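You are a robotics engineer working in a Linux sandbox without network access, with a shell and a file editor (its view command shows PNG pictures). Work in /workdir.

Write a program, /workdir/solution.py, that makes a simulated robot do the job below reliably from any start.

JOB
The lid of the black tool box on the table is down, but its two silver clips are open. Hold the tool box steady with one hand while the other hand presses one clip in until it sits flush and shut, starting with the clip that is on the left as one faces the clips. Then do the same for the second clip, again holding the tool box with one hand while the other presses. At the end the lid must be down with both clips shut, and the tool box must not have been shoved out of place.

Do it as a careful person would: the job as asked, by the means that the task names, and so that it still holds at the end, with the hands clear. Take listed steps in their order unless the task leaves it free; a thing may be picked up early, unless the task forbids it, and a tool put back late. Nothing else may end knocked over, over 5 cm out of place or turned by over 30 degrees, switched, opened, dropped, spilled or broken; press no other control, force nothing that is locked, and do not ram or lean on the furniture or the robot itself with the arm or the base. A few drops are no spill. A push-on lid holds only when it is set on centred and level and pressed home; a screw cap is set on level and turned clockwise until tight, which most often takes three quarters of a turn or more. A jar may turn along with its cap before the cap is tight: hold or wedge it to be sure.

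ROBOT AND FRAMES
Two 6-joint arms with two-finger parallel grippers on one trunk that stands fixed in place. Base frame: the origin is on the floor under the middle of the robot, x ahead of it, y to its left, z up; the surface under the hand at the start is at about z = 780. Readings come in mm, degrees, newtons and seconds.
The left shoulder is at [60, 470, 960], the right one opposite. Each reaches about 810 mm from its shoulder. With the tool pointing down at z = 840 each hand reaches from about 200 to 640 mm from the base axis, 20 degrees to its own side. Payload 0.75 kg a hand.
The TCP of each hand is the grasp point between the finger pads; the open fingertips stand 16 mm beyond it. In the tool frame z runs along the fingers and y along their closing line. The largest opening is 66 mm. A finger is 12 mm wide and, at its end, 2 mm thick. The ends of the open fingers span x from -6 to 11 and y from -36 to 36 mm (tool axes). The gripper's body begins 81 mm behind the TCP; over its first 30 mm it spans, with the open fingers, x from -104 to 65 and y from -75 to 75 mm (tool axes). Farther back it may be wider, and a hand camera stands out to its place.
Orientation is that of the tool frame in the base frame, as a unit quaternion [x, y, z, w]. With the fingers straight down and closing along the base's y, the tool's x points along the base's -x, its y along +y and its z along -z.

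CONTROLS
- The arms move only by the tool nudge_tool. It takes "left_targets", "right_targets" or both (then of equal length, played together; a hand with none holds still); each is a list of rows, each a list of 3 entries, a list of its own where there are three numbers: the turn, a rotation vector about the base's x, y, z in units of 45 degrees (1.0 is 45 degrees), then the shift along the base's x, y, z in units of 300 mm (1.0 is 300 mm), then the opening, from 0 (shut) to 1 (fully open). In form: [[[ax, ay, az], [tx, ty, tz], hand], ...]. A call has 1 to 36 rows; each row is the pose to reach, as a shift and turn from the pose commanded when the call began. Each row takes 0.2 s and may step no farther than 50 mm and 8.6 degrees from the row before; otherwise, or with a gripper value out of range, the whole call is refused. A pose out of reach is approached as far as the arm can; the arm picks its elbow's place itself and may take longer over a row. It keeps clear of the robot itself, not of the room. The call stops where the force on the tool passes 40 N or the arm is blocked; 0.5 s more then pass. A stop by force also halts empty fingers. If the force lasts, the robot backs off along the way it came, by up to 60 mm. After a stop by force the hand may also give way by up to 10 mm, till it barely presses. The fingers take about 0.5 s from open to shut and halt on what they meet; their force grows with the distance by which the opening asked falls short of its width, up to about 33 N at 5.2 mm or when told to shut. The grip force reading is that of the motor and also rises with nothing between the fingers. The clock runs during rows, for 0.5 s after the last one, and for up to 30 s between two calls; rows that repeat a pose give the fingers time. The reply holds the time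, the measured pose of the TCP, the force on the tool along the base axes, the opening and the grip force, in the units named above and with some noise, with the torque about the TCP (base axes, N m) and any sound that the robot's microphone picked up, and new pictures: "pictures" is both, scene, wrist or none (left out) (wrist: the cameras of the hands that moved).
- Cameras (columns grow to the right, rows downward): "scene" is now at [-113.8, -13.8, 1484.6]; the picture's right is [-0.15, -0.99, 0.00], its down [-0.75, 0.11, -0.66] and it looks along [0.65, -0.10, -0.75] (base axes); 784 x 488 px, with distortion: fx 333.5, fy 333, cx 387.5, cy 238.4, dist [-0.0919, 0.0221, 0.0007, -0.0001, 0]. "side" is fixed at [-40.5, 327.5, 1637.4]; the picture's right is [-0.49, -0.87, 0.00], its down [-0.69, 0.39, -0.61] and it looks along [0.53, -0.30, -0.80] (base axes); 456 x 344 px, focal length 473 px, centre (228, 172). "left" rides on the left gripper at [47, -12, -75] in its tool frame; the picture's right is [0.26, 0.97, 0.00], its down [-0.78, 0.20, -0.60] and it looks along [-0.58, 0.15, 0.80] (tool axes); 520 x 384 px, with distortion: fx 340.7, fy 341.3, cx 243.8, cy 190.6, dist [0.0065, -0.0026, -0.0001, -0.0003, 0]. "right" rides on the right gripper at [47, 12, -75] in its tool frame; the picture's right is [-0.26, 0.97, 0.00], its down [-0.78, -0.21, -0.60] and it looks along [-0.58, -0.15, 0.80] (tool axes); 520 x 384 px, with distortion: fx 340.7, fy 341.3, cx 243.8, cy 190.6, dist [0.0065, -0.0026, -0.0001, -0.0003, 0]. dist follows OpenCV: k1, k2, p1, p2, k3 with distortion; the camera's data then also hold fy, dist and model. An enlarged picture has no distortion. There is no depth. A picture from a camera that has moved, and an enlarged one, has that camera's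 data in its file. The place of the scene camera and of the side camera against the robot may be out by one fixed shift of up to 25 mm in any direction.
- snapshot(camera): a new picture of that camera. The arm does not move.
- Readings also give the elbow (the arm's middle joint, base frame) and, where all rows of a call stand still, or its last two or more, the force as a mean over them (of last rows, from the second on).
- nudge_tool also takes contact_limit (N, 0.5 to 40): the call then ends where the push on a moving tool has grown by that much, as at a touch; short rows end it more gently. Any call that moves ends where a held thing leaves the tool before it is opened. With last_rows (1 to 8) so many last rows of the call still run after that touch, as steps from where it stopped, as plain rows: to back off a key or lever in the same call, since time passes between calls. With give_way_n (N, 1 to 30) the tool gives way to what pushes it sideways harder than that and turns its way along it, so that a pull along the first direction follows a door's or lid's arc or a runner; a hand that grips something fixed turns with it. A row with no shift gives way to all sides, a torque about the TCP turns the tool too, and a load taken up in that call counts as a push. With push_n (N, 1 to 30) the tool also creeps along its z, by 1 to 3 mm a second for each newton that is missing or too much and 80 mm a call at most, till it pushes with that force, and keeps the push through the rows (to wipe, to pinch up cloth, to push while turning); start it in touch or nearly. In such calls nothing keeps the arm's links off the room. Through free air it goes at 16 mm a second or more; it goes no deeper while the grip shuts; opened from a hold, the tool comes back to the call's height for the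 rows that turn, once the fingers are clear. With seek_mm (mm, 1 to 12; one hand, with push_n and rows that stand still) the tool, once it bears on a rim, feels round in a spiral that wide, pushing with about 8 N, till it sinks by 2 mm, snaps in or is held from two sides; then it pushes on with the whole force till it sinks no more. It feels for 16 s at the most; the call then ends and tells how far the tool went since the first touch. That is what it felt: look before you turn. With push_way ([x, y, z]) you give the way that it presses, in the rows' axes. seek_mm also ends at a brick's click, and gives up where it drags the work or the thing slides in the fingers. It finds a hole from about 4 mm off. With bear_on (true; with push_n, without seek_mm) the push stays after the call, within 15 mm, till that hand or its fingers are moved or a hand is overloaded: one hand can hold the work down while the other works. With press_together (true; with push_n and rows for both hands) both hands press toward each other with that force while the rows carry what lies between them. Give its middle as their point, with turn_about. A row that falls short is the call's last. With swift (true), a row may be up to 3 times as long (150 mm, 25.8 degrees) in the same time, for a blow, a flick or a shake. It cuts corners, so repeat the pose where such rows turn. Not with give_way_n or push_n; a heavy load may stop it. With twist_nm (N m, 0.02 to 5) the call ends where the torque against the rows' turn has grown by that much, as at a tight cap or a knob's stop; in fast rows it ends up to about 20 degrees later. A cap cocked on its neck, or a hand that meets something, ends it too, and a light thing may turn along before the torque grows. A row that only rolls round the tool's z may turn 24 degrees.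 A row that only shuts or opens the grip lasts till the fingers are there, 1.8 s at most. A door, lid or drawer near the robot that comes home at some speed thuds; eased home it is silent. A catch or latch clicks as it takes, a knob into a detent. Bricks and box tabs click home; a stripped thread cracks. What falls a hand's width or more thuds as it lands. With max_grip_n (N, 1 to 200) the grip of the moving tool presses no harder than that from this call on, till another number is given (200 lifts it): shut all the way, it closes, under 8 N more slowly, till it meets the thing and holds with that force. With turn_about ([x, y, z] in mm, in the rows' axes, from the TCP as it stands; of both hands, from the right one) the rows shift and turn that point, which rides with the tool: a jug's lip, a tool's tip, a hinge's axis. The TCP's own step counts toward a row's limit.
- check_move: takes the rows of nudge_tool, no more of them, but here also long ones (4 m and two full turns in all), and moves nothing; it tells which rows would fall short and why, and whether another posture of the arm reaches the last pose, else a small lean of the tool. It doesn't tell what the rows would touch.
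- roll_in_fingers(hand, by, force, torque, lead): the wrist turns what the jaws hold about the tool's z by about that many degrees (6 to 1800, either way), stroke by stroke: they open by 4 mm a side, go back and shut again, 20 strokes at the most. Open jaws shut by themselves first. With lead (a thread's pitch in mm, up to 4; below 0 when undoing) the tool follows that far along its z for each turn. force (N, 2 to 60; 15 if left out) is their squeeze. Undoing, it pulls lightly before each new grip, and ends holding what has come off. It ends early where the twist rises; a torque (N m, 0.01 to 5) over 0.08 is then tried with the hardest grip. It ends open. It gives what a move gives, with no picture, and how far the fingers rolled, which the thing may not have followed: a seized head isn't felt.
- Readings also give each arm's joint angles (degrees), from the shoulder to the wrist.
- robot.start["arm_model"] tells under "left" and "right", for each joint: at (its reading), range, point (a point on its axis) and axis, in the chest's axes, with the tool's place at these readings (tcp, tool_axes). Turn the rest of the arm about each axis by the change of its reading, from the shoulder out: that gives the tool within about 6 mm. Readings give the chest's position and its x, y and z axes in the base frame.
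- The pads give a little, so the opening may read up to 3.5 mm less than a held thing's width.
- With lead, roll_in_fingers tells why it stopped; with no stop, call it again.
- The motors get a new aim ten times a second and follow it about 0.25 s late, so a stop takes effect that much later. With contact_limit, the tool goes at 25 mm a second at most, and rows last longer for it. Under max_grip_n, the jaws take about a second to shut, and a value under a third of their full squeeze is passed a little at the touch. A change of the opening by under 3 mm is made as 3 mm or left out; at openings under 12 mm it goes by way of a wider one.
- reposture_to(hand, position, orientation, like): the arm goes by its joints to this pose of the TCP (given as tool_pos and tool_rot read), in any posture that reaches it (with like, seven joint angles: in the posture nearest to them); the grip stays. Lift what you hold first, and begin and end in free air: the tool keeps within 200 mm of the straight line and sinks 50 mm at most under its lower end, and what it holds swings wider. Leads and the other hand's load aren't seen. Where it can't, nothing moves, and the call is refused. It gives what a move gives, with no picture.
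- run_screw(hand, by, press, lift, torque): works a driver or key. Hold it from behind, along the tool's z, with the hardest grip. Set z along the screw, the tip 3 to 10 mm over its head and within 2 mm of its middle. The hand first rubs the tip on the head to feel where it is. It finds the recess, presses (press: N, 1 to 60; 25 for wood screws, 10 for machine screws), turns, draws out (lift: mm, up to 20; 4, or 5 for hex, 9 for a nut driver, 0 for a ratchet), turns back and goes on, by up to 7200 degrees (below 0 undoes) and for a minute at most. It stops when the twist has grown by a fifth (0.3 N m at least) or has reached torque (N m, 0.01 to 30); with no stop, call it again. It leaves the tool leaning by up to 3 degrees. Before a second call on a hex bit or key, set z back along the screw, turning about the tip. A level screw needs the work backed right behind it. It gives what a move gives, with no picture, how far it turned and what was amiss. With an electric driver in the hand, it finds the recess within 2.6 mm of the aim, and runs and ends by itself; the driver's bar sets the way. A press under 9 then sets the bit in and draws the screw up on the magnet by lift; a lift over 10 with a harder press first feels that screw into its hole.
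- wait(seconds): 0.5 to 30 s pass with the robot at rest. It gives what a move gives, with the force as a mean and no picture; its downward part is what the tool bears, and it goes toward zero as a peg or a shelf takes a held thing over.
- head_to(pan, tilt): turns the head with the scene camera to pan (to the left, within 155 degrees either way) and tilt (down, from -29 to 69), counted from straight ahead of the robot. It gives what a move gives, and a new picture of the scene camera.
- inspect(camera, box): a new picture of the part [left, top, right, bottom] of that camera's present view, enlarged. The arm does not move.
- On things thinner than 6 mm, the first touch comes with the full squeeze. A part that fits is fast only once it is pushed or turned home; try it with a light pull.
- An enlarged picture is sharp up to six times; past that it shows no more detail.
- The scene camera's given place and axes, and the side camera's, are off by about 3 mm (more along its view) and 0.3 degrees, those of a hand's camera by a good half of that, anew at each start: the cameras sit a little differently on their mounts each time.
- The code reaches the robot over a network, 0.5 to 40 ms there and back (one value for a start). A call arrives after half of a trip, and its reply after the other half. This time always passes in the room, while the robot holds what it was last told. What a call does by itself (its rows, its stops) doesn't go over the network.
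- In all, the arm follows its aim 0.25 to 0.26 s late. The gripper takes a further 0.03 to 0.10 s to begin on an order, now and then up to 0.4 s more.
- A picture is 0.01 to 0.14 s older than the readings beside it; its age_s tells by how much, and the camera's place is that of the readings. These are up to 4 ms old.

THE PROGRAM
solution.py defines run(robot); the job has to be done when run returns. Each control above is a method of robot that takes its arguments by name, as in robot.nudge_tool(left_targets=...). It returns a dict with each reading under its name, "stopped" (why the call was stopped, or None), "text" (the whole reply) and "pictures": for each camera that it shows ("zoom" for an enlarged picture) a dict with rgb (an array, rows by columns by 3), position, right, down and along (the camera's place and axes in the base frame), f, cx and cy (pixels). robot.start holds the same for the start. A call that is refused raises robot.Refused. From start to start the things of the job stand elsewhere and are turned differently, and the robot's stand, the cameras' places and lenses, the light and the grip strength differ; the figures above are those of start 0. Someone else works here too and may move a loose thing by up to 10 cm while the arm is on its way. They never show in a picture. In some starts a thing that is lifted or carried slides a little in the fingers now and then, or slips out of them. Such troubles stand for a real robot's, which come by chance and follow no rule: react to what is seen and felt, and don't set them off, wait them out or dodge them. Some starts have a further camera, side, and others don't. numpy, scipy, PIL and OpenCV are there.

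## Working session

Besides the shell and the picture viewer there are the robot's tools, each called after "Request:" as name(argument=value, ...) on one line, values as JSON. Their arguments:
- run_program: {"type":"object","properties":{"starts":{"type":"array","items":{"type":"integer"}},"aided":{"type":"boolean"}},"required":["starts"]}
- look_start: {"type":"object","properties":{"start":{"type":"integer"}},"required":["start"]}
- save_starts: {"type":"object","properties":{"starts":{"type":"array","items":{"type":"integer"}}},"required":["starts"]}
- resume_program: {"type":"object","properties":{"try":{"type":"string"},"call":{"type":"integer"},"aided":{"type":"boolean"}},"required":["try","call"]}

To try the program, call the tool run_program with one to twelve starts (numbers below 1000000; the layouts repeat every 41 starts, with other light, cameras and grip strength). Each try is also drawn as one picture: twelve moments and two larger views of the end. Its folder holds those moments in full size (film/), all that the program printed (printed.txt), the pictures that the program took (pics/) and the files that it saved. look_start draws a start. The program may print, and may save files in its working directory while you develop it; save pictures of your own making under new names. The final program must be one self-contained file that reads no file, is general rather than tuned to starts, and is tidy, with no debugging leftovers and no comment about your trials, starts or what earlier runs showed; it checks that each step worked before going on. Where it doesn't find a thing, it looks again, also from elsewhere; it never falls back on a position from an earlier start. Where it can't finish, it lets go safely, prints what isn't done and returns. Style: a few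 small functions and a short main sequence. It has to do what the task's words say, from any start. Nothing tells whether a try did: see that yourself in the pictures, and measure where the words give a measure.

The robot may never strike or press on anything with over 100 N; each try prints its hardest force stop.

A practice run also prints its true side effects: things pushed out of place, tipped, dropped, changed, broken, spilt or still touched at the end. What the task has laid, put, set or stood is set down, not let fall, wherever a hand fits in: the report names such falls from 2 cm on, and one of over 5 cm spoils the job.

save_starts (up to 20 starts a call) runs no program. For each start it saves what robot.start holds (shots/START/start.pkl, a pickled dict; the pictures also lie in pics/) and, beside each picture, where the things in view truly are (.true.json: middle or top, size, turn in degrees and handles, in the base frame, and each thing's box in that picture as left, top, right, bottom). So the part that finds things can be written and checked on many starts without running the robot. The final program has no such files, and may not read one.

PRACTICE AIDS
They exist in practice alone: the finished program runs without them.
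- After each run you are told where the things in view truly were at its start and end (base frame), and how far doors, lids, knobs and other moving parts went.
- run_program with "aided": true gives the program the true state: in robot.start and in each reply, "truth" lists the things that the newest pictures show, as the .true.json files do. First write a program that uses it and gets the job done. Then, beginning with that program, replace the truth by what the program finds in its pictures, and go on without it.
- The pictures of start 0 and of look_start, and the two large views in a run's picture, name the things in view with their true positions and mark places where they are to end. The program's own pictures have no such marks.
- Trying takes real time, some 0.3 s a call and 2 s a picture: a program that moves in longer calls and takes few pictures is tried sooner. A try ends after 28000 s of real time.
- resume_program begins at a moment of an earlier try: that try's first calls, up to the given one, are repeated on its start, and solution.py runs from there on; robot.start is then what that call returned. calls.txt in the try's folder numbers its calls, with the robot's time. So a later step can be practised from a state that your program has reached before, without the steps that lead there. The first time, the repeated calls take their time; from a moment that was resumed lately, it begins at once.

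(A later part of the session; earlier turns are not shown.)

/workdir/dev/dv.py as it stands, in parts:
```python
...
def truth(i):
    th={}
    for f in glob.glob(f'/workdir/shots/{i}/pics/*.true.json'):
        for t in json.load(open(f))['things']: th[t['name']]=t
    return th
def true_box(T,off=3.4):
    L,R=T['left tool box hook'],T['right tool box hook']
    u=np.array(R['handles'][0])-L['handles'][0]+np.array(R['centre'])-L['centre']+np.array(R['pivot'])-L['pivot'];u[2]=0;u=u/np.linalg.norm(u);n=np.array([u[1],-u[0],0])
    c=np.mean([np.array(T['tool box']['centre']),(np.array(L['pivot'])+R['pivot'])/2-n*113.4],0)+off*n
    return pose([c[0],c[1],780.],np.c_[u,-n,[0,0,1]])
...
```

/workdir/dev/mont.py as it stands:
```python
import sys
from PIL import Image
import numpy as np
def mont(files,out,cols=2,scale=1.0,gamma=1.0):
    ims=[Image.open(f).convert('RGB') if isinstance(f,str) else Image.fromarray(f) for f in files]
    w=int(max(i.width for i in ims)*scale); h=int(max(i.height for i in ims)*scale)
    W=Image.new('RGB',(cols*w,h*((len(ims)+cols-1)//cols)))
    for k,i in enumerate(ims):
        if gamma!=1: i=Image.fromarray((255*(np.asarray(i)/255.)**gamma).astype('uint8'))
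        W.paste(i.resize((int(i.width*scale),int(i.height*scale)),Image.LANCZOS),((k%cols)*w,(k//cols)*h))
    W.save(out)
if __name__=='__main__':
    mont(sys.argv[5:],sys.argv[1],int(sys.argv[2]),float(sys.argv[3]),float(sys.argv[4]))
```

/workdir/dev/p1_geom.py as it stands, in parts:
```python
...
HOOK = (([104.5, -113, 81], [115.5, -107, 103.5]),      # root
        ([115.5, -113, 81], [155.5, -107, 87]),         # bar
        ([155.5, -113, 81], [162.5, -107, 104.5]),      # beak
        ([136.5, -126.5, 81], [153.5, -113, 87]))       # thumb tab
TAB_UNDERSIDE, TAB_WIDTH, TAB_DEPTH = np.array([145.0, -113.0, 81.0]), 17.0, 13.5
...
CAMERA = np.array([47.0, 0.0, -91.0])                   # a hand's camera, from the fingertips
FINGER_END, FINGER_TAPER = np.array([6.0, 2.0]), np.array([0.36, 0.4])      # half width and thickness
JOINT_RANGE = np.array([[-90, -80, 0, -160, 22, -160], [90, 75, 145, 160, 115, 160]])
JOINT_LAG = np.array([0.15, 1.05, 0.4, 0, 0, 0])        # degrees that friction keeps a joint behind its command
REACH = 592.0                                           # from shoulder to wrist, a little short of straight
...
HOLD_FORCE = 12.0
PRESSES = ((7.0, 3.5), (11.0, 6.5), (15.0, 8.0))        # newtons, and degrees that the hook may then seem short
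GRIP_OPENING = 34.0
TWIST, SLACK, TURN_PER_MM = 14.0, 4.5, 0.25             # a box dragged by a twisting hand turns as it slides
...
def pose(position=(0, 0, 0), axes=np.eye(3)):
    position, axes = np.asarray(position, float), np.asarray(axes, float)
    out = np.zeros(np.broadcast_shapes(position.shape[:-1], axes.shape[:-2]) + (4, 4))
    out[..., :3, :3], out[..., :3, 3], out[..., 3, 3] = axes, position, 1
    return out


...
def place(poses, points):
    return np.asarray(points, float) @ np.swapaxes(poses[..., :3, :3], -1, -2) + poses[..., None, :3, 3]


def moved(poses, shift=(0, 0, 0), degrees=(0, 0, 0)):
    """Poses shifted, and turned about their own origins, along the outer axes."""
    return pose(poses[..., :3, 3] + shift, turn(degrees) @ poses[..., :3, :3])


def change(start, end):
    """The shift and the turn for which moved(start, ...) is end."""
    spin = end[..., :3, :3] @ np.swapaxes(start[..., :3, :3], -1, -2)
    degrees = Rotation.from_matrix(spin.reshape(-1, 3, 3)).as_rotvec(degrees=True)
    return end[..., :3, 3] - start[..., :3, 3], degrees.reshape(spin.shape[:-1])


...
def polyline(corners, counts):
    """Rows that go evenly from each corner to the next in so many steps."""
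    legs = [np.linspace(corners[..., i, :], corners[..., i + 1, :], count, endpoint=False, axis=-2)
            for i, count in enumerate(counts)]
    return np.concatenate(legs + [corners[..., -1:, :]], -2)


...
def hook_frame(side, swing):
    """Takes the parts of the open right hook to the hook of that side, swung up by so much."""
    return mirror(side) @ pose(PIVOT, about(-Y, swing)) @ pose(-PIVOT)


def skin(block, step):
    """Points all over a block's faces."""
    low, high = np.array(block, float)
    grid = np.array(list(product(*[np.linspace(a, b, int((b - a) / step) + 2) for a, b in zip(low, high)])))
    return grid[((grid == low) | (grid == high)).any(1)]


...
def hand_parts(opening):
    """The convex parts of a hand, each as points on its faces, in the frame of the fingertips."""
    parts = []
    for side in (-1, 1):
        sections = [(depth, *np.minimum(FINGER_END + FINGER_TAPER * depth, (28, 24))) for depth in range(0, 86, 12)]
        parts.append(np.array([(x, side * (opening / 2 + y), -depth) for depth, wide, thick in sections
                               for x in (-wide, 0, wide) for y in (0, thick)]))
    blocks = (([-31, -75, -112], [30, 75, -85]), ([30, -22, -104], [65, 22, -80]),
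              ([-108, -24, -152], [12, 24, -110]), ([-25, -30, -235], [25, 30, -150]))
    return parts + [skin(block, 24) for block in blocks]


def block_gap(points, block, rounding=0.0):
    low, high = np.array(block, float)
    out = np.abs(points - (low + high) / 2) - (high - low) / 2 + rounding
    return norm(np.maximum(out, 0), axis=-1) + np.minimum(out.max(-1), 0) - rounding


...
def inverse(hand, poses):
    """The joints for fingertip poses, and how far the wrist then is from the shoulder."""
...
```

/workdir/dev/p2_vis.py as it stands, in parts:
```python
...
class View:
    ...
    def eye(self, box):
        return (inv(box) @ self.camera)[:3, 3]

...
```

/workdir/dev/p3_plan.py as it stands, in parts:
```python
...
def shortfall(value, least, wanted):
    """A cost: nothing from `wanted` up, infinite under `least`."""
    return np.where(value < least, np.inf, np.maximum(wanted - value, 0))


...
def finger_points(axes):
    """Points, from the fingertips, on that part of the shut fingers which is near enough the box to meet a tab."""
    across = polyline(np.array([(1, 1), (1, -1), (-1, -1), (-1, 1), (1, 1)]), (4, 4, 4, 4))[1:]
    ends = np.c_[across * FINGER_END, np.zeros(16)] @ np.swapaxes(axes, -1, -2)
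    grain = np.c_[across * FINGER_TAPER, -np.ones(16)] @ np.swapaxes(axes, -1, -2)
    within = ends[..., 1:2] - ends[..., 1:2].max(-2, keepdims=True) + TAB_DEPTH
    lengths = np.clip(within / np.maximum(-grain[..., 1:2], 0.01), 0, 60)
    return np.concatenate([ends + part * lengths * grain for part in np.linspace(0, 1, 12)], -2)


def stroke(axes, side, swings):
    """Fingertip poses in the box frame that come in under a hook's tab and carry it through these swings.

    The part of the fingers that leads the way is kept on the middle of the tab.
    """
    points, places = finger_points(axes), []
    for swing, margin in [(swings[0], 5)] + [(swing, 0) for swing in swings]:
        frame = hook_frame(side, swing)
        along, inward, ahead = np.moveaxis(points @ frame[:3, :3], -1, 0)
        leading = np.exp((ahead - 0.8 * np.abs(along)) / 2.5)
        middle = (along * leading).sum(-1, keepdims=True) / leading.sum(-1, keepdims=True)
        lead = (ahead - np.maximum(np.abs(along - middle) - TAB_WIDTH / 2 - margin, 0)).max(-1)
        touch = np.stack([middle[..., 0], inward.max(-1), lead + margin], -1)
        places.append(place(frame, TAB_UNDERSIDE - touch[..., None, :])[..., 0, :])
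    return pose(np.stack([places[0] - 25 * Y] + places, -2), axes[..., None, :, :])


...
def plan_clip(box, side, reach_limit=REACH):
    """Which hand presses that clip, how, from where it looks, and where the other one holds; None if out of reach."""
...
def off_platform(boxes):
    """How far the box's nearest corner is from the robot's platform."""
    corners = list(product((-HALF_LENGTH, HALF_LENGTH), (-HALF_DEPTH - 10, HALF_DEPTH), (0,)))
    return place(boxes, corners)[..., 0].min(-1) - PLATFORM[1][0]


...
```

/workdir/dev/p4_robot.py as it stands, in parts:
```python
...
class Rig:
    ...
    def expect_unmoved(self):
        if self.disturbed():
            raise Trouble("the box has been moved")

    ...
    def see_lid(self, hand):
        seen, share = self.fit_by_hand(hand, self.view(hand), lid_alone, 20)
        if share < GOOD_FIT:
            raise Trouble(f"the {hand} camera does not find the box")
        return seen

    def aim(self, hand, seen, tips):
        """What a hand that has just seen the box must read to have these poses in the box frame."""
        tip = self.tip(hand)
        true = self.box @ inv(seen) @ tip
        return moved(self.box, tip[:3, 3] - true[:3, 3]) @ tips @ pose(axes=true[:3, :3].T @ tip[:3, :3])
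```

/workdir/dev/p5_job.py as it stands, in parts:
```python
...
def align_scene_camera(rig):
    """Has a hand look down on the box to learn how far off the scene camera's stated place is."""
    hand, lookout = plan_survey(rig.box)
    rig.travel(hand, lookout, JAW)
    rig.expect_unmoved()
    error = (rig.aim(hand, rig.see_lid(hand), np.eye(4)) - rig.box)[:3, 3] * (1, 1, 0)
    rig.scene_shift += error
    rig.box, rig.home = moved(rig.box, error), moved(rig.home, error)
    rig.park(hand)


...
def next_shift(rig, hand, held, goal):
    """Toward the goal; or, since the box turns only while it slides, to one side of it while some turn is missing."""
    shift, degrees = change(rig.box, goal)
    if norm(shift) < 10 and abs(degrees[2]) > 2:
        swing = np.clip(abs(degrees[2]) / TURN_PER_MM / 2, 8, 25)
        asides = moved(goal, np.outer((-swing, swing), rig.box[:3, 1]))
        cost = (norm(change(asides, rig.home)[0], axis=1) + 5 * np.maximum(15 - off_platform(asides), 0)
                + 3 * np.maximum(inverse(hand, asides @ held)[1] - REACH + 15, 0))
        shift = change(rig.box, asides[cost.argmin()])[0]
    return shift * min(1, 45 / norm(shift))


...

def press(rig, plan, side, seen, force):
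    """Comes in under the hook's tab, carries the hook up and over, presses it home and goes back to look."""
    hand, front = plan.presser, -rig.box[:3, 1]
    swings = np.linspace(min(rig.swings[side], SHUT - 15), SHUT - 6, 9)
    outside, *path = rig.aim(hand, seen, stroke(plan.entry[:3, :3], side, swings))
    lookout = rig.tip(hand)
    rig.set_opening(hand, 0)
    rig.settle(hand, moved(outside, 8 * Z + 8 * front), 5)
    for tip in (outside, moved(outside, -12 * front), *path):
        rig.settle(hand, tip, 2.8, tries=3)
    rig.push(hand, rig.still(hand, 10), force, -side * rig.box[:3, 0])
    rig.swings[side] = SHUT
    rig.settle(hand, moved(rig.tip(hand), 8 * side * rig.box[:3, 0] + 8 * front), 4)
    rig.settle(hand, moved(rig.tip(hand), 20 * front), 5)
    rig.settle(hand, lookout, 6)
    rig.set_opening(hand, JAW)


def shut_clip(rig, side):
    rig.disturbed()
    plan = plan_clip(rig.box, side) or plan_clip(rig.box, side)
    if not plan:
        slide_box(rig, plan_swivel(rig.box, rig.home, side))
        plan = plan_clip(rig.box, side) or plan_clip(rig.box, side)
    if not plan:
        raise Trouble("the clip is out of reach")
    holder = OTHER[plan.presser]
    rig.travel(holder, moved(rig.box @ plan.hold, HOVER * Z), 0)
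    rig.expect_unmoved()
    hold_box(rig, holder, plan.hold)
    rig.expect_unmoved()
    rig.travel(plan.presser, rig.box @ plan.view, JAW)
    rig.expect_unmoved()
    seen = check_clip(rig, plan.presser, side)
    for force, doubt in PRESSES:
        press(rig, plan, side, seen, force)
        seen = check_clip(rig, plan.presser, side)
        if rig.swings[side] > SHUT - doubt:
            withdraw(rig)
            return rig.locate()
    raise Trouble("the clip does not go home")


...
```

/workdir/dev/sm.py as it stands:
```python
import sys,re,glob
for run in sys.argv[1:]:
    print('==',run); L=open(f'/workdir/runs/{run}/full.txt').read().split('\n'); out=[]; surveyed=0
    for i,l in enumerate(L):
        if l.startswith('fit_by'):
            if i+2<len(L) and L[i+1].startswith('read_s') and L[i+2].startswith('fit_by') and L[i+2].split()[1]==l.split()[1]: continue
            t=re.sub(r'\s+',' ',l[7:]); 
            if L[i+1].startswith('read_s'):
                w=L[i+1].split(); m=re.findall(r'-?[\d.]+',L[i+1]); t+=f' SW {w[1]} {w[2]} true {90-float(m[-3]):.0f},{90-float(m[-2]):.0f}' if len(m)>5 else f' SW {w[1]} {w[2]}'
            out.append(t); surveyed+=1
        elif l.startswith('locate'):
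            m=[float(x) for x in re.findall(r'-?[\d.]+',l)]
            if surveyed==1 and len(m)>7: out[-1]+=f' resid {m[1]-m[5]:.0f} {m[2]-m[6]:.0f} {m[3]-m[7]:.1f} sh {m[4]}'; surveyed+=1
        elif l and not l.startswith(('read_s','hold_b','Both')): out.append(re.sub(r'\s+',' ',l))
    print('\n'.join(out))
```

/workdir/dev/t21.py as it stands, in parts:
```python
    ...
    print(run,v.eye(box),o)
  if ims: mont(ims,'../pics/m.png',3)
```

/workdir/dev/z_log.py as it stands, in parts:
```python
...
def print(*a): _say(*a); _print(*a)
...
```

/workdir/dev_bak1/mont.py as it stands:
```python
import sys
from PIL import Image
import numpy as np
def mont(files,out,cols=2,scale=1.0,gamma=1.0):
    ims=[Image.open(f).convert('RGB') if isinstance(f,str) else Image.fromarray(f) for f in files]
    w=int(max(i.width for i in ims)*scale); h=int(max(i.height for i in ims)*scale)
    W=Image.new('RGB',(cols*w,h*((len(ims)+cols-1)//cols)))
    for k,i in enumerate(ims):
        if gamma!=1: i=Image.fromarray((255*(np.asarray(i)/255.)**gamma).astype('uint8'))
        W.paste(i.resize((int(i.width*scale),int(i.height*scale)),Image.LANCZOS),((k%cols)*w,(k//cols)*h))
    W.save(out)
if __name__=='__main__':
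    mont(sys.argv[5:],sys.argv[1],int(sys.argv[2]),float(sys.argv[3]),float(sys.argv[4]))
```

```bash
cd /workdir/dev; cat > t24.py <<'E'
from dv import *
S=[s for f in sys.argv[1:] for s in pickle.load(open(f,'rb'))]
def finger(end=(6,2),taper=(.36,.4),xlo=None):
    P=[]
    ac=polyline(np.array([(1, 1), (1, -1), (-1, -1), (-1, 1), (1, 1)],float), (8,8,8,8))[1:]
    for d in np.arange(0,60,1.):
        w=np.array(end)+np.array(taper)*d; P.append(np.c_[ac*w,-d*np.ones(len(ac))])
    return np.concatenate(P)
def gap(F,tip,side,sw):
    q=place(inv(hook_frame(side,sw))@tip,F)
    return min(block_gap(q,b).min() for b in HOOK)
def pen(F,tip,side,sw):
    # how far the hook would have to be ahead (mm at the tab) to be just clear of the model finger
    for d in np.arange(40,-40,-1.):
        if gap(F,tip,side,sw+d)<0: return d*.67
    return -99
if __name__=='__main__':
  F=finger()
  for run,h,side,T,sw in S:
    print(run,h[0],side,'z',T[-1,:3,2]*10,'x',T[-1,:3,0]*10,'end',sw[-1])
    print('    ',' '.join('%.0f:%.0f'%(sw[i],pen(F,T[i],side,sw[i])) for i in range(1,len(sw)) if sw[i]>sw[i-1]+1.5 or i==len(sw)-1))
E
python t24.py /tmp/S15.pkl
```

```text
014_start0 l -1 z [-6.   6.8 -4.3] x [ 5.9  0.1 -8.1] end 90.0
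     82:-1 90:-4 90:-3
014_start0 l 1 z [ 2.9  8.1 -5.1] x [ 9.6 -2.7  1.1] end 45.3
     15:-5 17:-3 20:-3 25:2 35:5 45:6 45:-99
014_start0 l 1 z [ 3.2  8.1 -5. ] x [ 9.5 -3.   1.3] end 50.5
     49:6 51:7 50:-99
014_start0 l 1 z [ 3.3  8.  -5. ] x [ 9.4 -3.   1.3] end 51.4
     51:-99
014_start0 l 1 z [ 1.9  8.5 -5. ] x [ 9.8 -1.5  1.2] end 52.4
     52:27
014_start0 l 1 z [ 2.1  8.4 -5. ] x [ 9.8 -1.7  1.3] end 90.0
     54:12 59:11 65:10 90:13
014_start0 l 1 z [ 2.4  8.3 -4.9] x [ 9.7 -1.9  1.6] end 90.0
     90:16
014_start1 r -1 z [ 1.   8.  -5.9] x [ 9.9 -0.3  1.3] end 90.0
     4:-3 9:-1 19:0 32:1 37:0 46:1 48:0 55:0 61:0 74:0 86:-1 90:-1
014_start1 r 1 z [-5.4  6.7 -5.1] x [-8.2 -5.5  1.4] end 90.0
     11:-1 14:1 20:0 28:1 40:1 53:-2 57:0 65:-1 77:-3 88:-3 90:-3
014_start14 r -1 z [ 8.6  4.  -3.2] x [-2.8 -1.4 -9.5] end 90.0
     3:4 15:4 26:3 34:3 45:3 51:3 58:3 71:2 85:1 90:2
014_start14 l 1 z [-8.7  3.8 -3.2] x [ 2.8 -1.5 -9.5] end 90.0
     9:7 23:5 30:5 34:4 46:4 58:4 68:5 77:5 90:5
014_start2 l -1 z [-4.1  7.6 -5. ] x [8.2 5.5 1.5] end 32.9
     2:-2 6:-1 20:-3 26:-1 28:9 33:7 33:-99
014_start2 l -1 z [-4.3  7.6 -4.9] x [8.2 5.6 1.5] end 90.0
     38:7 46:3 48:7 55:4 59:4 66:4 74:3 90:2
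014_start2 l 1 z [ 2.2  8.4 -4.9] x [ 9.8 -1.8  1.3] end 90.0
     11:1 17:1 24:5 36:5 41:4 43:4 56:5 61:4 73:3 76:3 90:2
014_start3 r -1 z [ 8.3  3.9 -4.1] x [ 4.9 -8.5  1.9] end 90.0
     10:-1 20:0 28:0 39:0 49:-1 57:-1 63:-2 75:-1 84:1 90:1
014_start3 l 1 z [-8.7  3.8 -3.1] x [ 2.7 -1.5 -9.5] end 90.0
     5:3 16:4 26:5 33:4 40:3 47:3 60:3 70:2 84:1 90:-1
014_start4 l -1 z [ 4.6  7.4 -5. ] x [ 8.8 -4.5  1.4] end 90.0
     9:1 20:3 25:4 38:4 52:1 55:2 59:2 74:0 83:-1 85:-1 90:0
014_start4 r 1 z [-2.6  7.6 -6. ] x [ 9.6  2.3 -1.4] end 90.0
     8:1 17:0 27:1 40:1 53:3 71:3 80:3 90:4
015_start0 l -1 z [-5.1  7.5 -4.3] x [ 8.5  5.  -1.4] end 90.0
     11:1 19:1 24:2 26:1 32:2 42:1 54:1 69:2 90:0 90:23
015_start0 l 1 z [-2.2  8.9 -4. ] x [ 9.7  1.6 -1.8] end 90.0
     6:3 14:3 25:4 30:5 42:9 49:9 63:7 73:7 90:9
015_start10 r -1 z [ 3.6  8.4 -4.1] x [-9.3  3.3 -1.6] end 90.0
     11:-1 19:0 27:1 38:1 49:2 56:5 66:5 79:4 90:8
015_start10 r 1 z [ 1.7  9.3 -3.1] x [-0.7 -3.  -9.5] end 90.0
     23:-1 25:2 31:-1 36:-2 40:-2 66:-4 70:-5 82:-7 90:-7 90:-7
015_start12 l -1 z [ 6.2  6.  -5.1] x [ 7.8 -4.5  4.3] end 90.0
     9:0 20:0 28:1 41:-2 54:-2 69:-3 80:-4 89:-3 90:-3
015_start12 l 1 z [ 4.9  7.7 -4.1] x [ 0.8 -5.  -8.6] end 90.0
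     3:7 9:7 18:10 27:7 38:8 50:7 61:6 79:3 90:7
015_start3 r -1 z [ 7.7  4.8 -4.2] x [-1.2 -5.4 -8.3] end 90.0
     6:8 19:7 37:5 52:3 61:2 72:2 84:2 90:19
015_start3 l 1 z [-7.9  4.5 -4.2] x [ 1.7 -4.9 -8.5] end 90.0
     7:8 20:8 29:7 46:5 57:5 66:4 78:4 90:5
015_start5 l -1 z [-3.6  8.8 -3.1] x [ 1.3 -2.8 -9.5] end 90.0
     8:3 13:5 16:3 22:3 28:4 35:3 42:3 54:3 75:1 83:2 90:3
015_start5 l 1 z [-1.2  9.  -4.1] x [ 9.8  0.5 -1.7] end 90.0
     13:-2 23:-1 30:-2 44:-1 54:-1 66:-2 75:-1 84:-1 90:1
015_start7 r -1 z [-3.   8.2 -4.9] x [-9.5 -2.7  1.2] end 3.299999999999997
     3:13 3:-99
015_start7 r -1 z [-3.3  8.1 -4.9] x [-9.4 -3.   1.3] end 8.099999999999994
     8:9 8:-99
015_start7 r -1 z [-3.4  8.1 -4.9] x [-9.4 -3.1  1.3] end 7.900000000000006
     8:-99
015_start7 r -1 z [-1.2  8.7 -4.7] x [-9.   1.1  4.2] end 90.0
     12:5 19:4 29:4 36:5 47:5 55:5 64:5 77:5 90:6
015_start7 r 1 z [ 0.2  8.7 -5. ] x [-8.6  2.7  4.3] end 90.0
     3:2 13:2 24:1 38:1 54:-1 64:-1 66:-1 72:-1 76:-1 82:-1 90:-1
015_start8 r -1 z [ 7.6  4.9 -4.2] x [-1.5 -5.  -8.5] end 90.0
     6:5 16:4 23:3 35:3 49:3 52:3 67:3 82:3 90:3
015_start8 l 1 z [-8.   4.5 -4.1] x [ 1.6 -5.  -8.5] end 90.0
     3:1 10:1 13:1 19:1 28:1 33:0 35:1 44:1 56:0 66:-3 78:-3 90:-2
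015_start9 r -1 z [ 7.7  4.9 -4.1] x [-1.4 -5.  -8.6] end 90.0
     5:1 17:2 31:1 35:1 38:1 51:1 63:1 66:0 68:0 74:0 85:-1 90:-1
015_start9 l 1 z [-7.9  4.5 -4.2] x [ 1.7 -4.9 -8.5] end 90.0
     6:3 14:3 27:3 36:2 51:1 65:0 72:-1 85:-2 90:-1
```

```bash
cd /workdir/dev; cat > t25.py <<'E'
from dv import *
from scipy.optimize import least_squares
S=[s for f in sys.argv[1:] for s in pickle.load(open(f,'rb'))]
HK=np.concatenate([skin(b,1.2) for b in HOOK[1:]])
rows=[]
for n,(run,h,side,T,sw) in enumerate(S):
    for i in range(1,len(sw)):
        if np.isnan(sw[i]) or sw[i]>88: continue
        q=place(inv(T[i])@hook_frame(side,sw[i]),HK)
        if norm(q,axis=1).min()>60: continue
        rows.append((n,sw[i]>sw[i-1]+2.5,q,T[i][:3,:3]))
print(len(rows),sum(r[1] for r in rows))
def sdf(q,p):
    a0,a1,b0,b1,c0,c1,e,ch=p
    d=-q[:,2]; x,y=q[:,0],np.abs(q[:,1]); dd=np.maximum(d,0)
    A,B,C=a0+a1*dd,b0+b1*dd,c0+c1*dd
    f=[(-x-A)/np.hypot(1,a1),(x-B)/np.hypot(1,b1),(y-C)/np.hypot(1,c1),-d-e]
    # chamfer: from the inner face's edge (x=+-w,y=2) to the back (x=+-ch*w,y=C)
    for s,W in((-1,A),(1,B)):
        nx,ny=np.maximum(C-2,.01),np.maximum(W*(1-ch),.01); f.append(((s*x-W)*nx+(y-2)*ny)/np.hypot(nx,ny)/1.05)
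    f=np.array(f); return np.where(f.max(0)<0,f.max(0),np.maximum(norm(np.maximum(f[:4],0),axis=0),f.max(0)))
def res(v,free):
    p=P0.copy(); p[free]=v[:len(free)]; off=v[len(free):].reshape(-1,3); r=[]
    for n,c,q,R in rows:
        g=sdf(q-off[n]@R,p).min(); r.append(g if c else min(g,0))
    return np.r_[r,off.ravel()/1.5,(p-P0)/np.array([3,.3,3,.3,2,.3,3,.5])]
P0=np.array([6,.36,6,.36,2,.4,0,.95])
from scipy.sparse import lil_matrix
for free in([],[7],[1,3,5],[1,3,5,7],list(range(8))):
    nv=len(free)+3*len(S); J=lil_matrix((len(rows)+3*len(S)+8,nv),dtype=int); J[:,:len(free)]=1
    for i,r in enumerate(rows): J[i,len(free)+3*r[0]:len(free)+3*r[0]+3]=1
    for i in range(3*len(S)): J[len(rows)+i,len(free)+i]=1
    o=least_squares(res,np.r_[P0[free],np.zeros(3*len(S))],args=(free,),loss='soft_l1',jac_sparsity=J,diff_step=None,x_scale=np.r_[np.array([3,.2,3,.2,2,.2,3,.3])[free],np.ones(3*len(S))*2],max_nfev=40)
    p=P0.copy(); p[free]=o.x[:len(free)]; off=o.x[len(free):].reshape(-1,3)
    print(free,round(o.cost),np.round(p,2).tolist(),'off mean',off.mean(0),'sd',off.std(0),flush=True)
for n,s in enumerate(S):
    if s[4][-1]<85 or norm(off[n])>4: print(s[0],s[2],s[4][-1],off[n])
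E
timeout 570 python t25.py /tmp/S15.pkl
```

```text
679 232
[] 89 [6.0, 0.36, 6.0, 0.36, 2.0, 0.4, 0.0, 0.95] off mean [ 0.4 -1.2 -0.5] sd [2.4 1.3 1.4]
[7] 85 [6.0, 0.36, 6.0, 0.36, 2.0, 0.4, 0.0, 0.86] off mean [ 0.4 -1.1 -0.4] sd [2.2 1.3 1.6]
[1, 3, 5] 68 [6.0, 0.22, 6.0, 0.3, 2.0, 0.34, 0.0, 0.95] off mean [ 0.1 -0.2 -0.2] sd [2.1 1.1 1.3]
[1, 3, 5, 7] 67 [6.0, 0.19, 6.0, 0.28, 2.0, 0.34, 0.0, 0.98] off mean [ 0.1 -0.1 -0.1] sd [2.1 1.  1.2]
[0, 1, 2, 3, 4, 5, 6, 7] 39 [1.7, 0.38, 8.11, 0.2, 0.1, 0.43, 3.1, 1.0] off mean [-0.2 -0.1  0.2] sd [1.3 1.  0.7]
014_start0 1 45.3 [1.  0.4 1.2]
014_start0 1 50.5 [ 0.5 -0.3  0.8]
014_start0 1 51.4 [ 1.1 -0.7  0.4]
014_start0 1 52.4 [ 0.9 -0.5  0.4]
014_start2 -1 32.9 [-1.2 -0.5  0.2]
015_start10 1 90.0 [-4.1  3.5  0.3]
015_start5 1 90.0 [-3.9  1.7  0.7]
015_start7 -1 3.299999999999997 [ 0.2 -2.3 -1.2]
015_start7 -1 8.099999999999994 [-0.2 -2.6 -0.6]
015_start7 -1 7.900000000000006 [ 0.2 -1.4 -0.8]
```

```bash
cd /workdir/dev; cat > t26.py <<'E'
from dv import *
S=pickle.load(open(sys.argv[1],'rb'))
def finger(p):
    a0,a1,b0,b1,c0,c1=p; P=[]
    ac=polyline(np.array([(1, 1), (1, 0), (0, 0), (0, 1), (1, 1)],float), (10,10,10,10))[1:]
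    for d in np.arange(0,60,.7):
        lo=-np.array([a0+a1*d,c0+c1*d]); hi=np.array([b0+b1*d,c0+c1*d]); P.append(np.c_[lo+ac*(hi-lo),-d*np.ones(len(ac))])
    return np.concatenate(P)
F=finger([1.7,.38,8.1,.2,.1,.43])
ims=[]
for idx in map(int,sys.argv[2:]):
    run,h,side,T,sw=S[idx]; im=np.full((520,520,3),255,'uint8')
    px=lambda P:np.round(np.c_[(P[:,0]*side-80)*4.5,520-(P[:,2]-50)*4.5]).astype(np.int32)
    for i in range(len(sw)):
        q=place(T[i],F); q=q[q[:,1]>-126.5]
        col=tuple(int(c) for c in cv2.applyColorMap(np.uint8([[255*i/len(sw)]]),cv2.COLORMAP_JET)[0,0])
        if len(q)>3: cv2.polylines(im,[cv2.convexHull(px(q))],True,col,1)
        if not np.isnan(sw[i]):
          for b in HOOK[1:]: cv2.polylines(im,[cv2.convexHull(px(place(hook_frame(side,sw[i]),skin(b,50))))],True,col if b is HOOK[3] else (180,180,180),1)
    a=np.array([place(hook_frame(side,s),[TAB_UNDERSIDE])[0] for s in range(0,91,5)]); cv2.polylines(im,[px(a)],False,(0,0,0),1)
    cv2.putText(im,f'{idx} {run} {side} y={T[-4][1,3]:.0f}',(5,15),0,.5,(0,0,0)); ims.append(im)
mont(ims,'../pics/m.png',3)
E
python t26.py /tmp/S15.pkl 28 29 31 1 11 20
```

```text
(no output)
```

View /workdir/pics/m.png

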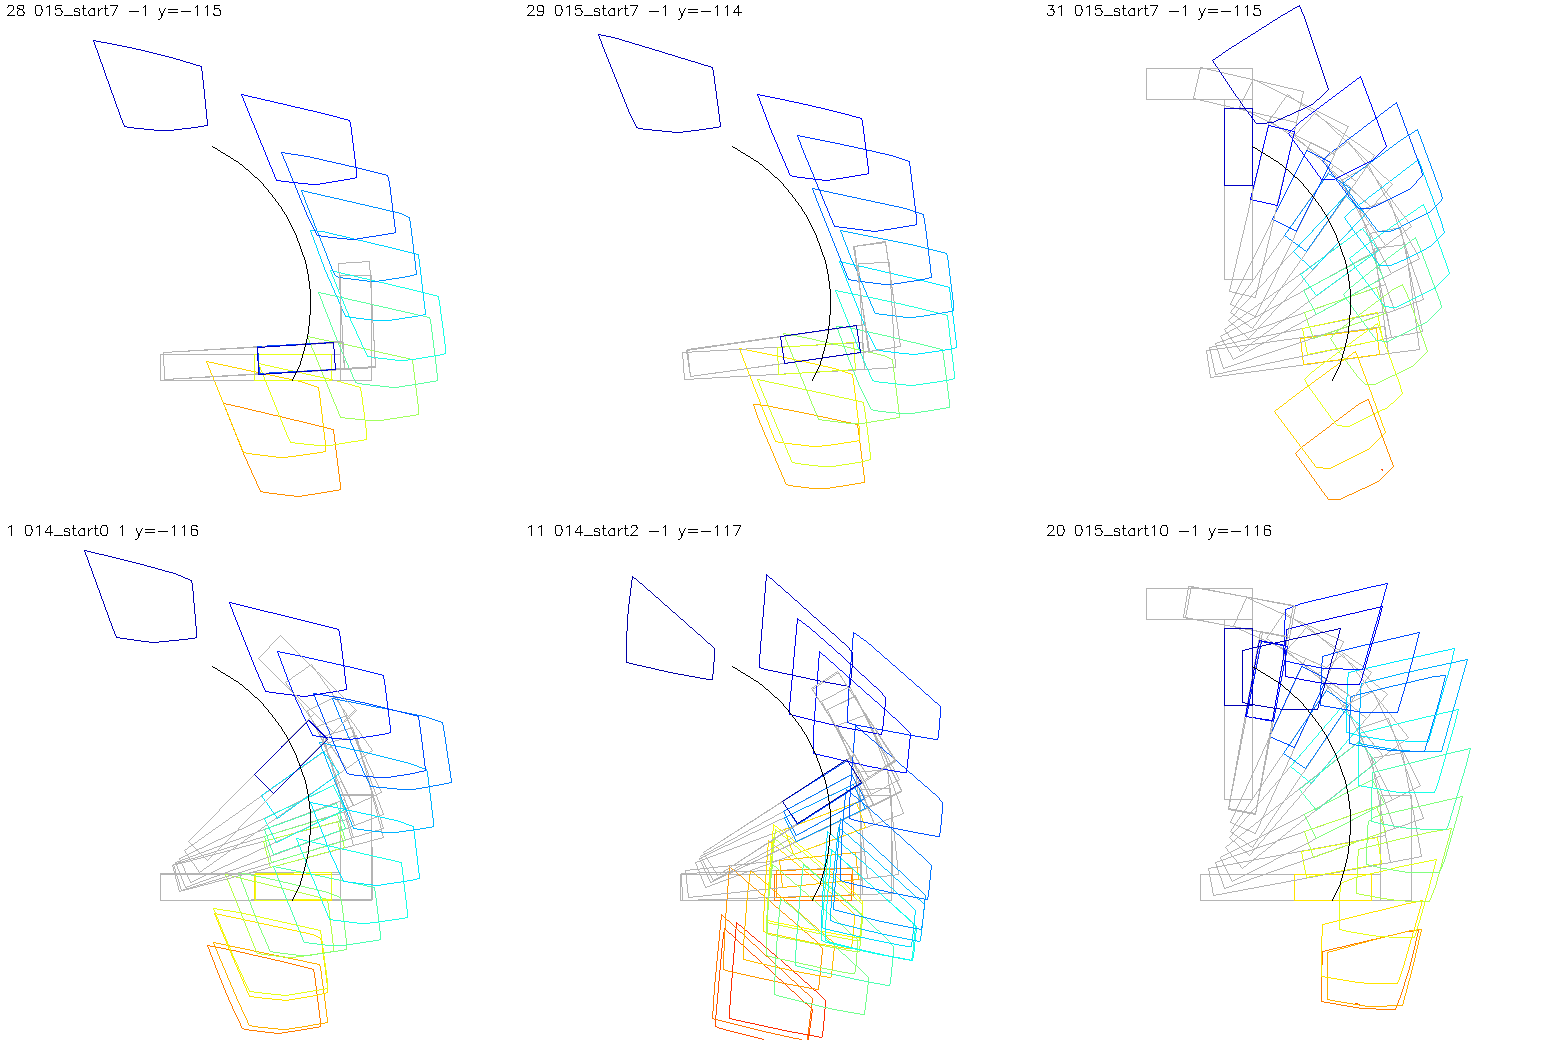

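```bash
cd /workdir/dev; cat t3.py; cat > t27.py <<'E'
from dv import *
A=[]
for i in range(31):
    box=true_box(truth(i))
    for side in(-1,1):
        p=plan_clip(box,side)
        if p: A.append((side,p.entry[:3,:3]))
for s in pickle.load(open('/tmp/S15.pkl','rb')): A.append((s[2],s[3][-1,:3,:3]))
pickle.dump(A,open('/tmp/A.pkl','wb')); print(len(A))
E
time python t27.py
```

```text
from dv import *
print(len(stroke_options(1)[0]),len(np.concatenate(hand_parts(0))))
for i in range(31):
    B=true_box(truth(i)); s=f'{i:2d} '; t=time.time()
    for sg in(-1,1):
        p=plan_clip(B,sg)
        if p is None: s+=' | None'+' '*70; continue
        q,r=inverse(p.presser,B@p.entry)
        s+=f' | {p.presser[0]} c{p.cost:3.0f} z{np.round(p.entry[:3,2],2)} r{r:3.0f} z0{p.entry[2,3]:3.0f} v{norm(change(p.entry,p.view)[1]):3.0f} h{p.hold[:2,3].round()} {np.degrees(np.arccos(-p.hold[2,2])):2.0f}'
    print(s,round(time.time()-t,1))
88
real	1m8.203s
user	1m5.421s
sys	0m2.939s
```

```bash
cd /workdir/dev; cat > t28.py <<'E'
from dv import *
A=pickle.load(open('/tmp/A.pkl','rb'))
def section(p,axes,depth):
    a0,a1,b0,b1,c0,c1=p
    ac=polyline(np.array([(1, 1), (1, 0), (0, 0), (0, 1), (1, 1)],float), (1,1,1,1))[1:]
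    lo,hi=-np.array([a0,c0]),np.array([b0,c0]); e=np.c_[lo+ac*(hi-lo),np.zeros(4)]@axes.T
    lo,hi=-np.array([a1,c1]),np.array([b1,c1]); g=np.c_[lo+ac*(hi-lo),-np.ones(4)]@axes.T
    P=np.concatenate([e+d*g for d in np.arange(0,60,.5)]); P=P[P[:,1]>-depth][:,[0,2]]
    return cv2.convexHull(P.astype('float32'))[:,0].astype(float) if len(P)>3 else None
SW=np.arange(-5,91.)
TABS={s:place(hook_frame(s,SW),[(136.5,-120,81),(153.5,-120,81),(153.5,-120,87),(136.5,-120,87)])[...,[0,2]] for s in(-1,1)}
def sim(poly,path,side):
    if poly is None: return 0
    T=TABS[side]; e=np.roll(poly,1,0)-poly; e=e[norm(e,axis=1)>.8]; N=np.c_[e[:,1],-e[:,0]]; N/=norm(N,axis=1)[:,None]
    tp=T@N.T; pp=poly@N.T; q=path@N.T
    sep=((pp.min(0)+q)[:,None]>tp.max(1)[None]).any(-1)|((pp.max(0)+q)[:,None]<tp.min(1)[None]).any(-1)
    for ax in (T[:,1]-T[:,0],T[:,3]-T[:,0]):
        tp=(T*ax[:,None]).sum(-1); pp=poly@ax.T; q=path@ax.T
        sep|=(pp.min(0)+q>tp.max(1))|(pp.max(0)+q<tp.min(1))
    s=5
    if not sep[0,s]: return -1
    for row in sep:
        if row[s]: continue
        up=np.flatnonzero(row[s:s+12]); 
        if len(up): s+=up[0]
        elif s+12>=len(row): return 90
        else: return SW[s]
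    return SW[s]
FIT=[1.7,.38,8.1,.2,.1,.43]; SLIM=[2,.2,8,.15,.1,.25]
def evaluate(rule,name):
    rng=np.random.default_rng(0); E=rng.normal(size=(30,3))*(3.5,2,3.5); out=[]
    for side,axes in A:
        P=rule(axes,side,np.linspace(0,84,9))[1:,:3,3]; P=np.r_[P,P[-1:]-side*30*X]
        path=polyline(P,[5]*(len(P)-2)+[20]); r=[]
        for F in(FIT,SLIM):
            r.append([sim(section(F,axes,P[0,1]+e[1]+126.5),(path+e)[:,[0,2]],side) for e in E])
        out.append(r)
    out=np.array(out); ok=(out>=88).mean(-1)
    print(name,'ok',ok.mean(0).round(3).tolist(),'worst',np.sort(ok[:,0])[:5].round(2).tolist(),'start blocked',(out<0).mean((0,2)).round(3).tolist(),flush=True)
    return ok
LOW,HIGH=np.array([[-1.7,-.5,0],[-.38,-.42,-1]]),np.array([[8.1,.5,0],[.2,.42,-1]])
def fpoints(axes):
    across=polyline(np.array([(1,1,0),(1,0,0),(0,0,0),(0,1,0),(1,1,0)],float),(4,4,4,4))[1:]
    ends,grain=[(l+across*(h-l))@np.swapaxes(axes,-1,-2) for l,h in zip(LOW,HIGH)]
    within = ends[..., 1:2] - ends[..., 1:2].max(-2, keepdims=True) + TAB_DEPTH
    lengths = np.clip(within / np.maximum(-grain[..., 1:2], 0.01), 0, 60)
    return np.concatenate([ends + part * lengths * grain for part in np.linspace(0, 1, 12)], -2)
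def make(temp,lat,inn,under=5):
  def rule(axes,side,swings):
    points, places = fpoints(axes), []
    for swing, margin in [(swings[0], under)] + [(swing, 0) for swing in swings]:
        frame = hook_frame(side, swing)
        along, inward, ahead = np.moveaxis(points @ frame[:3, :3], -1, 0)
        leading = np.exp((ahead - lat * np.abs(along)) / temp)
        middle = (along * leading).sum(-1, keepdims=True) / leading.sum(-1, keepdims=True)+inn
        lead = (ahead - 3*np.maximum(np.abs(along - middle) - TAB_WIDTH / 2 - margin, 0)).max(-1)
        touch = np.stack([middle[..., 0], inward.max(-1), lead + margin], -1)
        places.append(place(frame, TAB_UNDERSIDE - touch[..., None, :])[..., 0, :])
    return pose(np.stack([places[0] - 25 * Y] + places, -2), axes[..., None, :, :])
  return rule
if __name__=='__main__':
    evaluate(stroke,'now')
    for a in((2.5,.8,0),(2.5,.8,2),(6,.8,0),(6,.8,2),(100,0,0),(100,0,2),(100,0,4),(10,0,2)): evaluate(make(*a),a)
E
time python t28.py
```

```text
now ok [0.763, 0.621] worst [0.5, 0.5, 0.53, 0.53, 0.57] start blocked [0.026, 0.0]
(2.5, 0.8, 0) ok [0.878, 0.789] worst [0.73, 0.73, 0.77, 0.77, 0.8] start blocked [0.069, 0.002]
(2.5, 0.8, 2) ok [0.919, 0.866] worst [0.8, 0.8, 0.83, 0.83, 0.83] start blocked [0.063, 0.002]
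(6, 0.8, 0) ok [0.866, 0.787] worst [0.67, 0.7, 0.73, 0.73, 0.73] start blocked [0.075, 0.002]
(6, 0.8, 2) ok [0.908, 0.86] worst [0.8, 0.8, 0.8, 0.8, 0.8] start blocked [0.067, 0.002]
(100, 0, 0) ok [0.898, 0.835] worst [0.6, 0.7, 0.7, 0.73, 0.73] start blocked [0.07, 0.002]
(100, 0, 2) ok [0.919, 0.88] worst [0.67, 0.7, 0.77, 0.8, 0.8] start blocked [0.062, 0.002]
(100, 0, 4) ok [0.924, 0.915] worst [0.67, 0.8, 0.8, 0.8, 0.8] start blocked [0.066, 0.001]
(10, 0, 2) ok [0.915, 0.89] worst [0.67, 0.73, 0.73, 0.73, 0.77] start blocked [0.072, 0.002]
real	0m38.352s
user	0m38.459s
sys	0m0.056s
```

```bash
cd /workdir/dev; cat > t29.py <<'E'
from t28 import *
for a in((2.5,.8,3,9),(2.5,.8,5,9),(100,0,3,9),(100,0,5,9),(100,0,7,9),(10,0,4,9),(10,0,6,9),(20,.4,4,9)): evaluate(make(*a),a)
E
time python t29.py
```

```text
(2.5, 0.8, 3, 9) ok [0.978, 0.892] worst [0.93, 0.93, 0.93, 0.93, 0.93] start blocked [0.014, 0.0]
(2.5, 0.8, 5, 9) ok [0.982, 0.931] worst [0.93, 0.97, 0.97, 0.97, 0.97] start blocked [0.014, 0.0]
(100, 0, 3, 9) ok [0.97, 0.898] worst [0.7, 0.8, 0.87, 0.87, 0.87] start blocked [0.016, 0.0]
(100, 0, 5, 9) ok [0.977, 0.928] worst [0.77, 0.77, 0.9, 0.9, 0.93] start blocked [0.015, 0.0]
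(100, 0, 7, 9) ok [0.979, 0.945] worst [0.67, 0.9, 0.93, 0.93, 0.97] start blocked [0.015, 0.0]
(10, 0, 4, 9) ok [0.98, 0.928] worst [0.87, 0.9, 0.93, 0.93, 0.97] start blocked [0.015, 0.0]
(10, 0, 6, 9) ok [0.983, 0.952] worst [0.93, 0.93, 0.97, 0.97, 0.97] start blocked [0.014, 0.0]
(20, 0.4, 4, 9) ok [0.976, 0.916] worst [0.77, 0.8, 0.9, 0.9, 0.9] start blocked [0.016, 0.0]
real	0m35.361s
user	0m35.500s
sys	0m0.044s
```

```bash
cd /workdir/dev; python - <<'E'
s=open('p1_geom.py').read()
s=s.replace('''FINGER_END, FINGER_TAPER = np.array([6.0, 2.0]), np.array([0.36, 0.4])      # half width and thickness
''','''FINGERS_END = np.array([[-1.7, -0.5, 0], [8.1, 0.5, 0]])            # two corners of the shut fingers' end
FINGERS_TAPER = np.array([[-0.38, -0.42, -1], [0.2, 0.42, -1]])     # and the way that their edges run from there
''')
s=s.replace('''    """The convex parts of a hand, each as points on its faces, in the frame of the fingertips."""''','''    """The convex parts of a hand, amply sized, each as points on its faces, in the frame of the fingertips."""''')
s=s.replace('''[(depth, *np.minimum(FINGER_END + FINGER_TAPER * depth, (28, 24))) for depth in range(0, 86, 12)]''','''[(depth, min(6 + 0.36 * depth, 28), min(2 + 0.4 * depth, 24)) for depth in range(0, 86, 12)]''')
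s=s.replace('''PRESSES = ((7.0, 3.5), (11.0, 6.5), (15.0, 8.0))        # newtons, and degrees that the hook may then seem short
''','''PRESSES = ((7, 1.5, 3.5), (11, 3, 6.5), (15, 3, 8))     # newtons, mm deeper in, degrees that a hook may seem short
''')
open('p1_geom.py','w').write(s)
s=open('p3_plan.py').read()
old=s[s.index("    across = polyline(np.array([(1, 1), (1, -1)"):s.index("    within = ends")]
s=s.replace(old,'''    rim = polyline(np.array([(1, 1, 0), (1, 0, 0), (0, 0, 0), (0, 1, 0), (1, 1, 0)]), (4, 4, 4, 4))[1:]
    ends, grain = [(low + rim * (high - low)) @ np.swapaxes(axes, -1, -2) for low, high in (FINGERS_END, FINGERS_TAPER)]
''')
old=s[s.index("    The part of the fingers that leads the way is kept"):s.index("        touch = np.stack(")]
s=s.replace(old,'''    The part of the fingers that leads the way is kept a little inside the tab's middle, as it tends to slip outward.
    """
    points, places = finger_points(axes), []
    for swing, margin in [(swings[0], 9)] + [(swing, 0) for swing in swings]:
        frame = hook_frame(side, swing)
        along, inward, ahead = np.moveaxis(points @ frame[:3, :3], -1, 0)
        middle = np.average(along, -1, np.exp(ahead / 10))[..., None] + 4.5
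        lead = (ahead - 3 * np.maximum(np.abs(along - middle) - TAB_WIDTH / 2 - margin, 0)).max(-1)
''')
open('p3_plan.py','w').write(s)
s=open('p5_job.py').read()
s=s.replace("def press(rig, plan, side, seen, force):","def press(rig, plan, side, seen, force, deeper):")
s=s.replace("rig.aim(hand, seen, stroke(plan.entry[:3, :3], side, swings))","rig.aim(hand, seen, moved(stroke(plan.entry[:3, :3], side, swings), deeper * Y))")
s=s.replace("""    for force, doubt in PRESSES:
        press(rig, plan, side, seen, force)""","""    for force, deeper, doubt in PRESSES:
        press(rig, plan, side, seen, force, deeper)""")
s=s.replace('''    rig.expect_unmoved()
    error = (rig.aim(hand, rig.see_lid(hand), np.eye(4)) - rig.box)[:3, 3] * (1, 1, 0)
    rig.scene_shift += error
    rig.box, rig.home = moved(rig.box, error), moved(rig.home, error)
''','''    rig.expect_unmoved()
    for _ in range(2):
        error = (rig.aim(hand, rig.see_lid(hand), np.eye(4)) - rig.box)[:3, 3] * (1, 1, 0)
        rig.scene_shift += error
        rig.box, rig.home = moved(rig.box, error), moved(rig.home, error)
''')
old=s[s.index("        swing = np.clip(abs(degrees[2]) / TURN_PER_MM"):s.index("        shift = change(rig.box, asides[cost.argmin()])[0]")]
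s=s.replace(old,'''        swing = np.clip(abs(degrees[2]) / TURN_PER_MM / 2, 8, 25)
        asides = moved(goal, np.outer((-swing - 8, -swing, swing, swing + 8), rig.box[:3, 1]))
        cost = (norm(change(asides, rig.home)[0], axis=1) + 5 * np.maximum(15 - off_platform(asides), 0)
                + 3 * np.maximum(inverse(hand, asides @ held)[1] - REACH + 15, 0)
                + 2 * norm(change(asides, goal)[0], axis=1) + shortfall(norm(change(asides, rig.box)[0], axis=1), 8, 8))
''')
open('p5_job.py','w').write(s)
s=open('sm.py').read()
s=s.replace("if surveyed==1 and len(m)>7","if surveyed==2 and len(m)>7")
open('sm.py','w').write(s)
E
python - <<'E'
import os; os.chdir('/workdir/dev')
from t28 import *
evaluate(stroke,'now')
E
python t3.py
```

```text
now ok [0.981, 0.936] worst [0.87, 0.93, 0.93, 0.97, 0.97] start blocked [0.015, 0.0]
800 348
 0  | l c 63 z[-0.4  0.8 -0.4] r518 z0 51 v  1 h[50. 52.] 30 | l c 46 z[-0.2  0.8 -0.5] r283 z0 54 v  4 h[50. 52.] 30 2.6
 1  | r c 43 z[ 0.1  0.9 -0.4] r453 z0 54 v  9 h[-150.   52.] 15 | r c 38 z[-0.5  0.8 -0.4] r380 z0 52 v  0 h[-150.  -52.] 15 3.6
 2  | l c 40 z[-0.3  0.8 -0.4] r500 z0 52 v  0 h[150.  52.]  0 | l c 34 z[ 0.   0.9 -0.5] r304 z0 49 v  1 h[150.  52.]  0 2.5
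 3  | None                                                                       | None                                                                       0.0
 4  | l c 50 z[ 0.4  0.8 -0.4] r285 z0 52 v  1 h[150. -52.] 30 | r c 51 z[-0.3  0.8 -0.5] r518 z0 52 v  6 h[-50. -52.] 30 3.4
 5  | l c 41 z[-0.3  0.8 -0.4] r502 z0 55 v  0 h[150.  52.]  0 | l c 30 z[ 0.1  0.9 -0.5] r346 z0 49 v  0 h[150.  52.]  0 2.6
 6  | r c 42 z[ 0.1  0.9 -0.5] r349 z0 49 v  3 h[ 0. 52.] 30 | r c 87 z[ 0.6  0.7 -0.4] r539 z0 48 v  9 h[ 0. 52.] 30 2.1
 7  | r c 48 z[-0.1  0.9 -0.5] r260 z0 49 v  4 h[-150.   52.] 30 | r c 44 z[ 0.   0.9 -0.5] r490 z0 52 v  0 h[-150.   52.] 30 2.5
 8  | None                                                                       | None                                                                       0.0
 9  | None                                                                       | None                                                                       0.0
10  | r c 27 z[ 0.4  0.8 -0.4] r499 z0 55 v  0 h[ 0. 52.]  0 | None                                                                       1.5
11  | r c 54 z[ 0.5  0.6 -0.6] r533 z0 45 v 22 h[150.  52.]  0 | None                                                                       1.2
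12  | l c 29 z[ 0.3  0.8 -0.5] r363 z0 50 v  1 h[150.  52.]  0 | l c 55 z[ 0.6  0.7 -0.4] r356 z0 50 v  1 h[150.  52.]  0 1.9
13  | l c 29 z[-0.   0.9 -0.4] r481 z0 54 v  1 h[150.  52.]  0 | l c 36 z[ 0.3  0.9 -0.4] r373 z0 55 v  0 h[150.  52.]  0 2.9
14  | None                                                                       | None                                                                       0.0
15  | l c 54 z[ 0.1  0.9 -0.3] r457 z0 59 v  1 h[150. -52.] 30 | r c 64 z[ 0.   0.9 -0.5] r363 z0 49 v  1 h[-150.  -52.] 45 3.4
16  | r c 42 z[-0.4  0.8 -0.4] r319 z0 54 v  0 h[-150.   52.]  0 | r c 28 z[-0.3  0.8 -0.4] r419 z0 52 v  0 h[-150.   52.]  0 2.0
17  | l c 32 z[ 0.5  0.8 -0.4] r397 z0 52 v  1 h[150.   0.]  0 | l c 47 z[-0.1  0.9 -0.5] r487 z0 52 v  9 h[100.  52.] 15 3.9
18  | l c 61 z[-0.1  0.9 -0.5] r395 z0 52 v  0 h[150. -52.] 45 | r c 50 z[ 0.   0.9 -0.5] r426 z0 49 v  2 h[-100.  -52.] 45 3.0
19  | l c 34 z[ 0.1  0.9 -0.5] r411 z0 53 v  1 h[150. -52.]  0 | r c 47 z[ 0.   0.9 -0.5] r278 z0 49 v  3 h[-150.  -52.] 30 4.0
20  | l c 68 z[-0.1  0.9 -0.5] r380 z0 49 v  0 h[150. -52.] 45 | r c 53 z[-0.1  0.9 -0.3] r471 z0 59 v  0 h[-150.  -52.] 45 3.2
21  | l c 25 z[ 0.2  0.8 -0.5] r486 z0 53 v  1 h[100.  52.]  0 | l c 35 z[ 0.4  0.8 -0.4] r362 z0 52 v  0 h[100.  52.]  0 2.7
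22  | l c 30 z[ 0.   0.9 -0.5] r350 z0 52 v  1 h[150. -52.]  0 | r c 75 z[ 0.6  0.7 -0.4] r445 z0 50 v  8 h[-150.  -52.] 15 3.4
23  | None                                                                       | l c 31 z[ 0.   0.9 -0.5] r483 z0 52 v  2 h[ 0. 52.] 15 1.4
24  | r c 38 z[-0.   0.9 -0.4] r326 z0 52 v  1 h[-150.   52.] 15 | r c 53 z[ 0.5  0.8 -0.4] r505 z0 51 v  0 h[-150.   52.] 15 2.5
25  | r c 32 z[-0.2  0.9 -0.4] r383 z0 52 v  0 h[-100.   52.]  0 | r c 36 z[ 0.1  0.9 -0.3] r504 z0 58 v  0 h[-100.   52.]  0 2.6
26  | r c 26 z[ 0.3  0.8 -0.5] r512 z0 52 v  5 h[-50.  52.]  0 | None                                                                       1.4
27  | r c 85 z[ 0.5  0.6 -0.6] r566 z0 39 v 13 h[100.  52.] 15 | None                                                                       0.3
28  | l c 43 z[ 0.4  0.8 -0.4] r471 z0 55 v  0 h[150.  52.] 30 | l c 47 z[-0.5  0.8 -0.4] r405 z0 52 v  6 h[150.  52.] 30 2.8
29  | l c 79 z[-0.6  0.7 -0.4] r515 z0 48 v 31 h[150. -52.] 15 | r c 31 z[-0.1  0.9 -0.5] r277 z0 51 v  4 h[-150.  -52.]  0 2.3
30  | None                                                                       | l c 49 z[-0.1  0.9 -0.3] r484 z0 59 v  2 h[50. 52.] 45 1.4
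```

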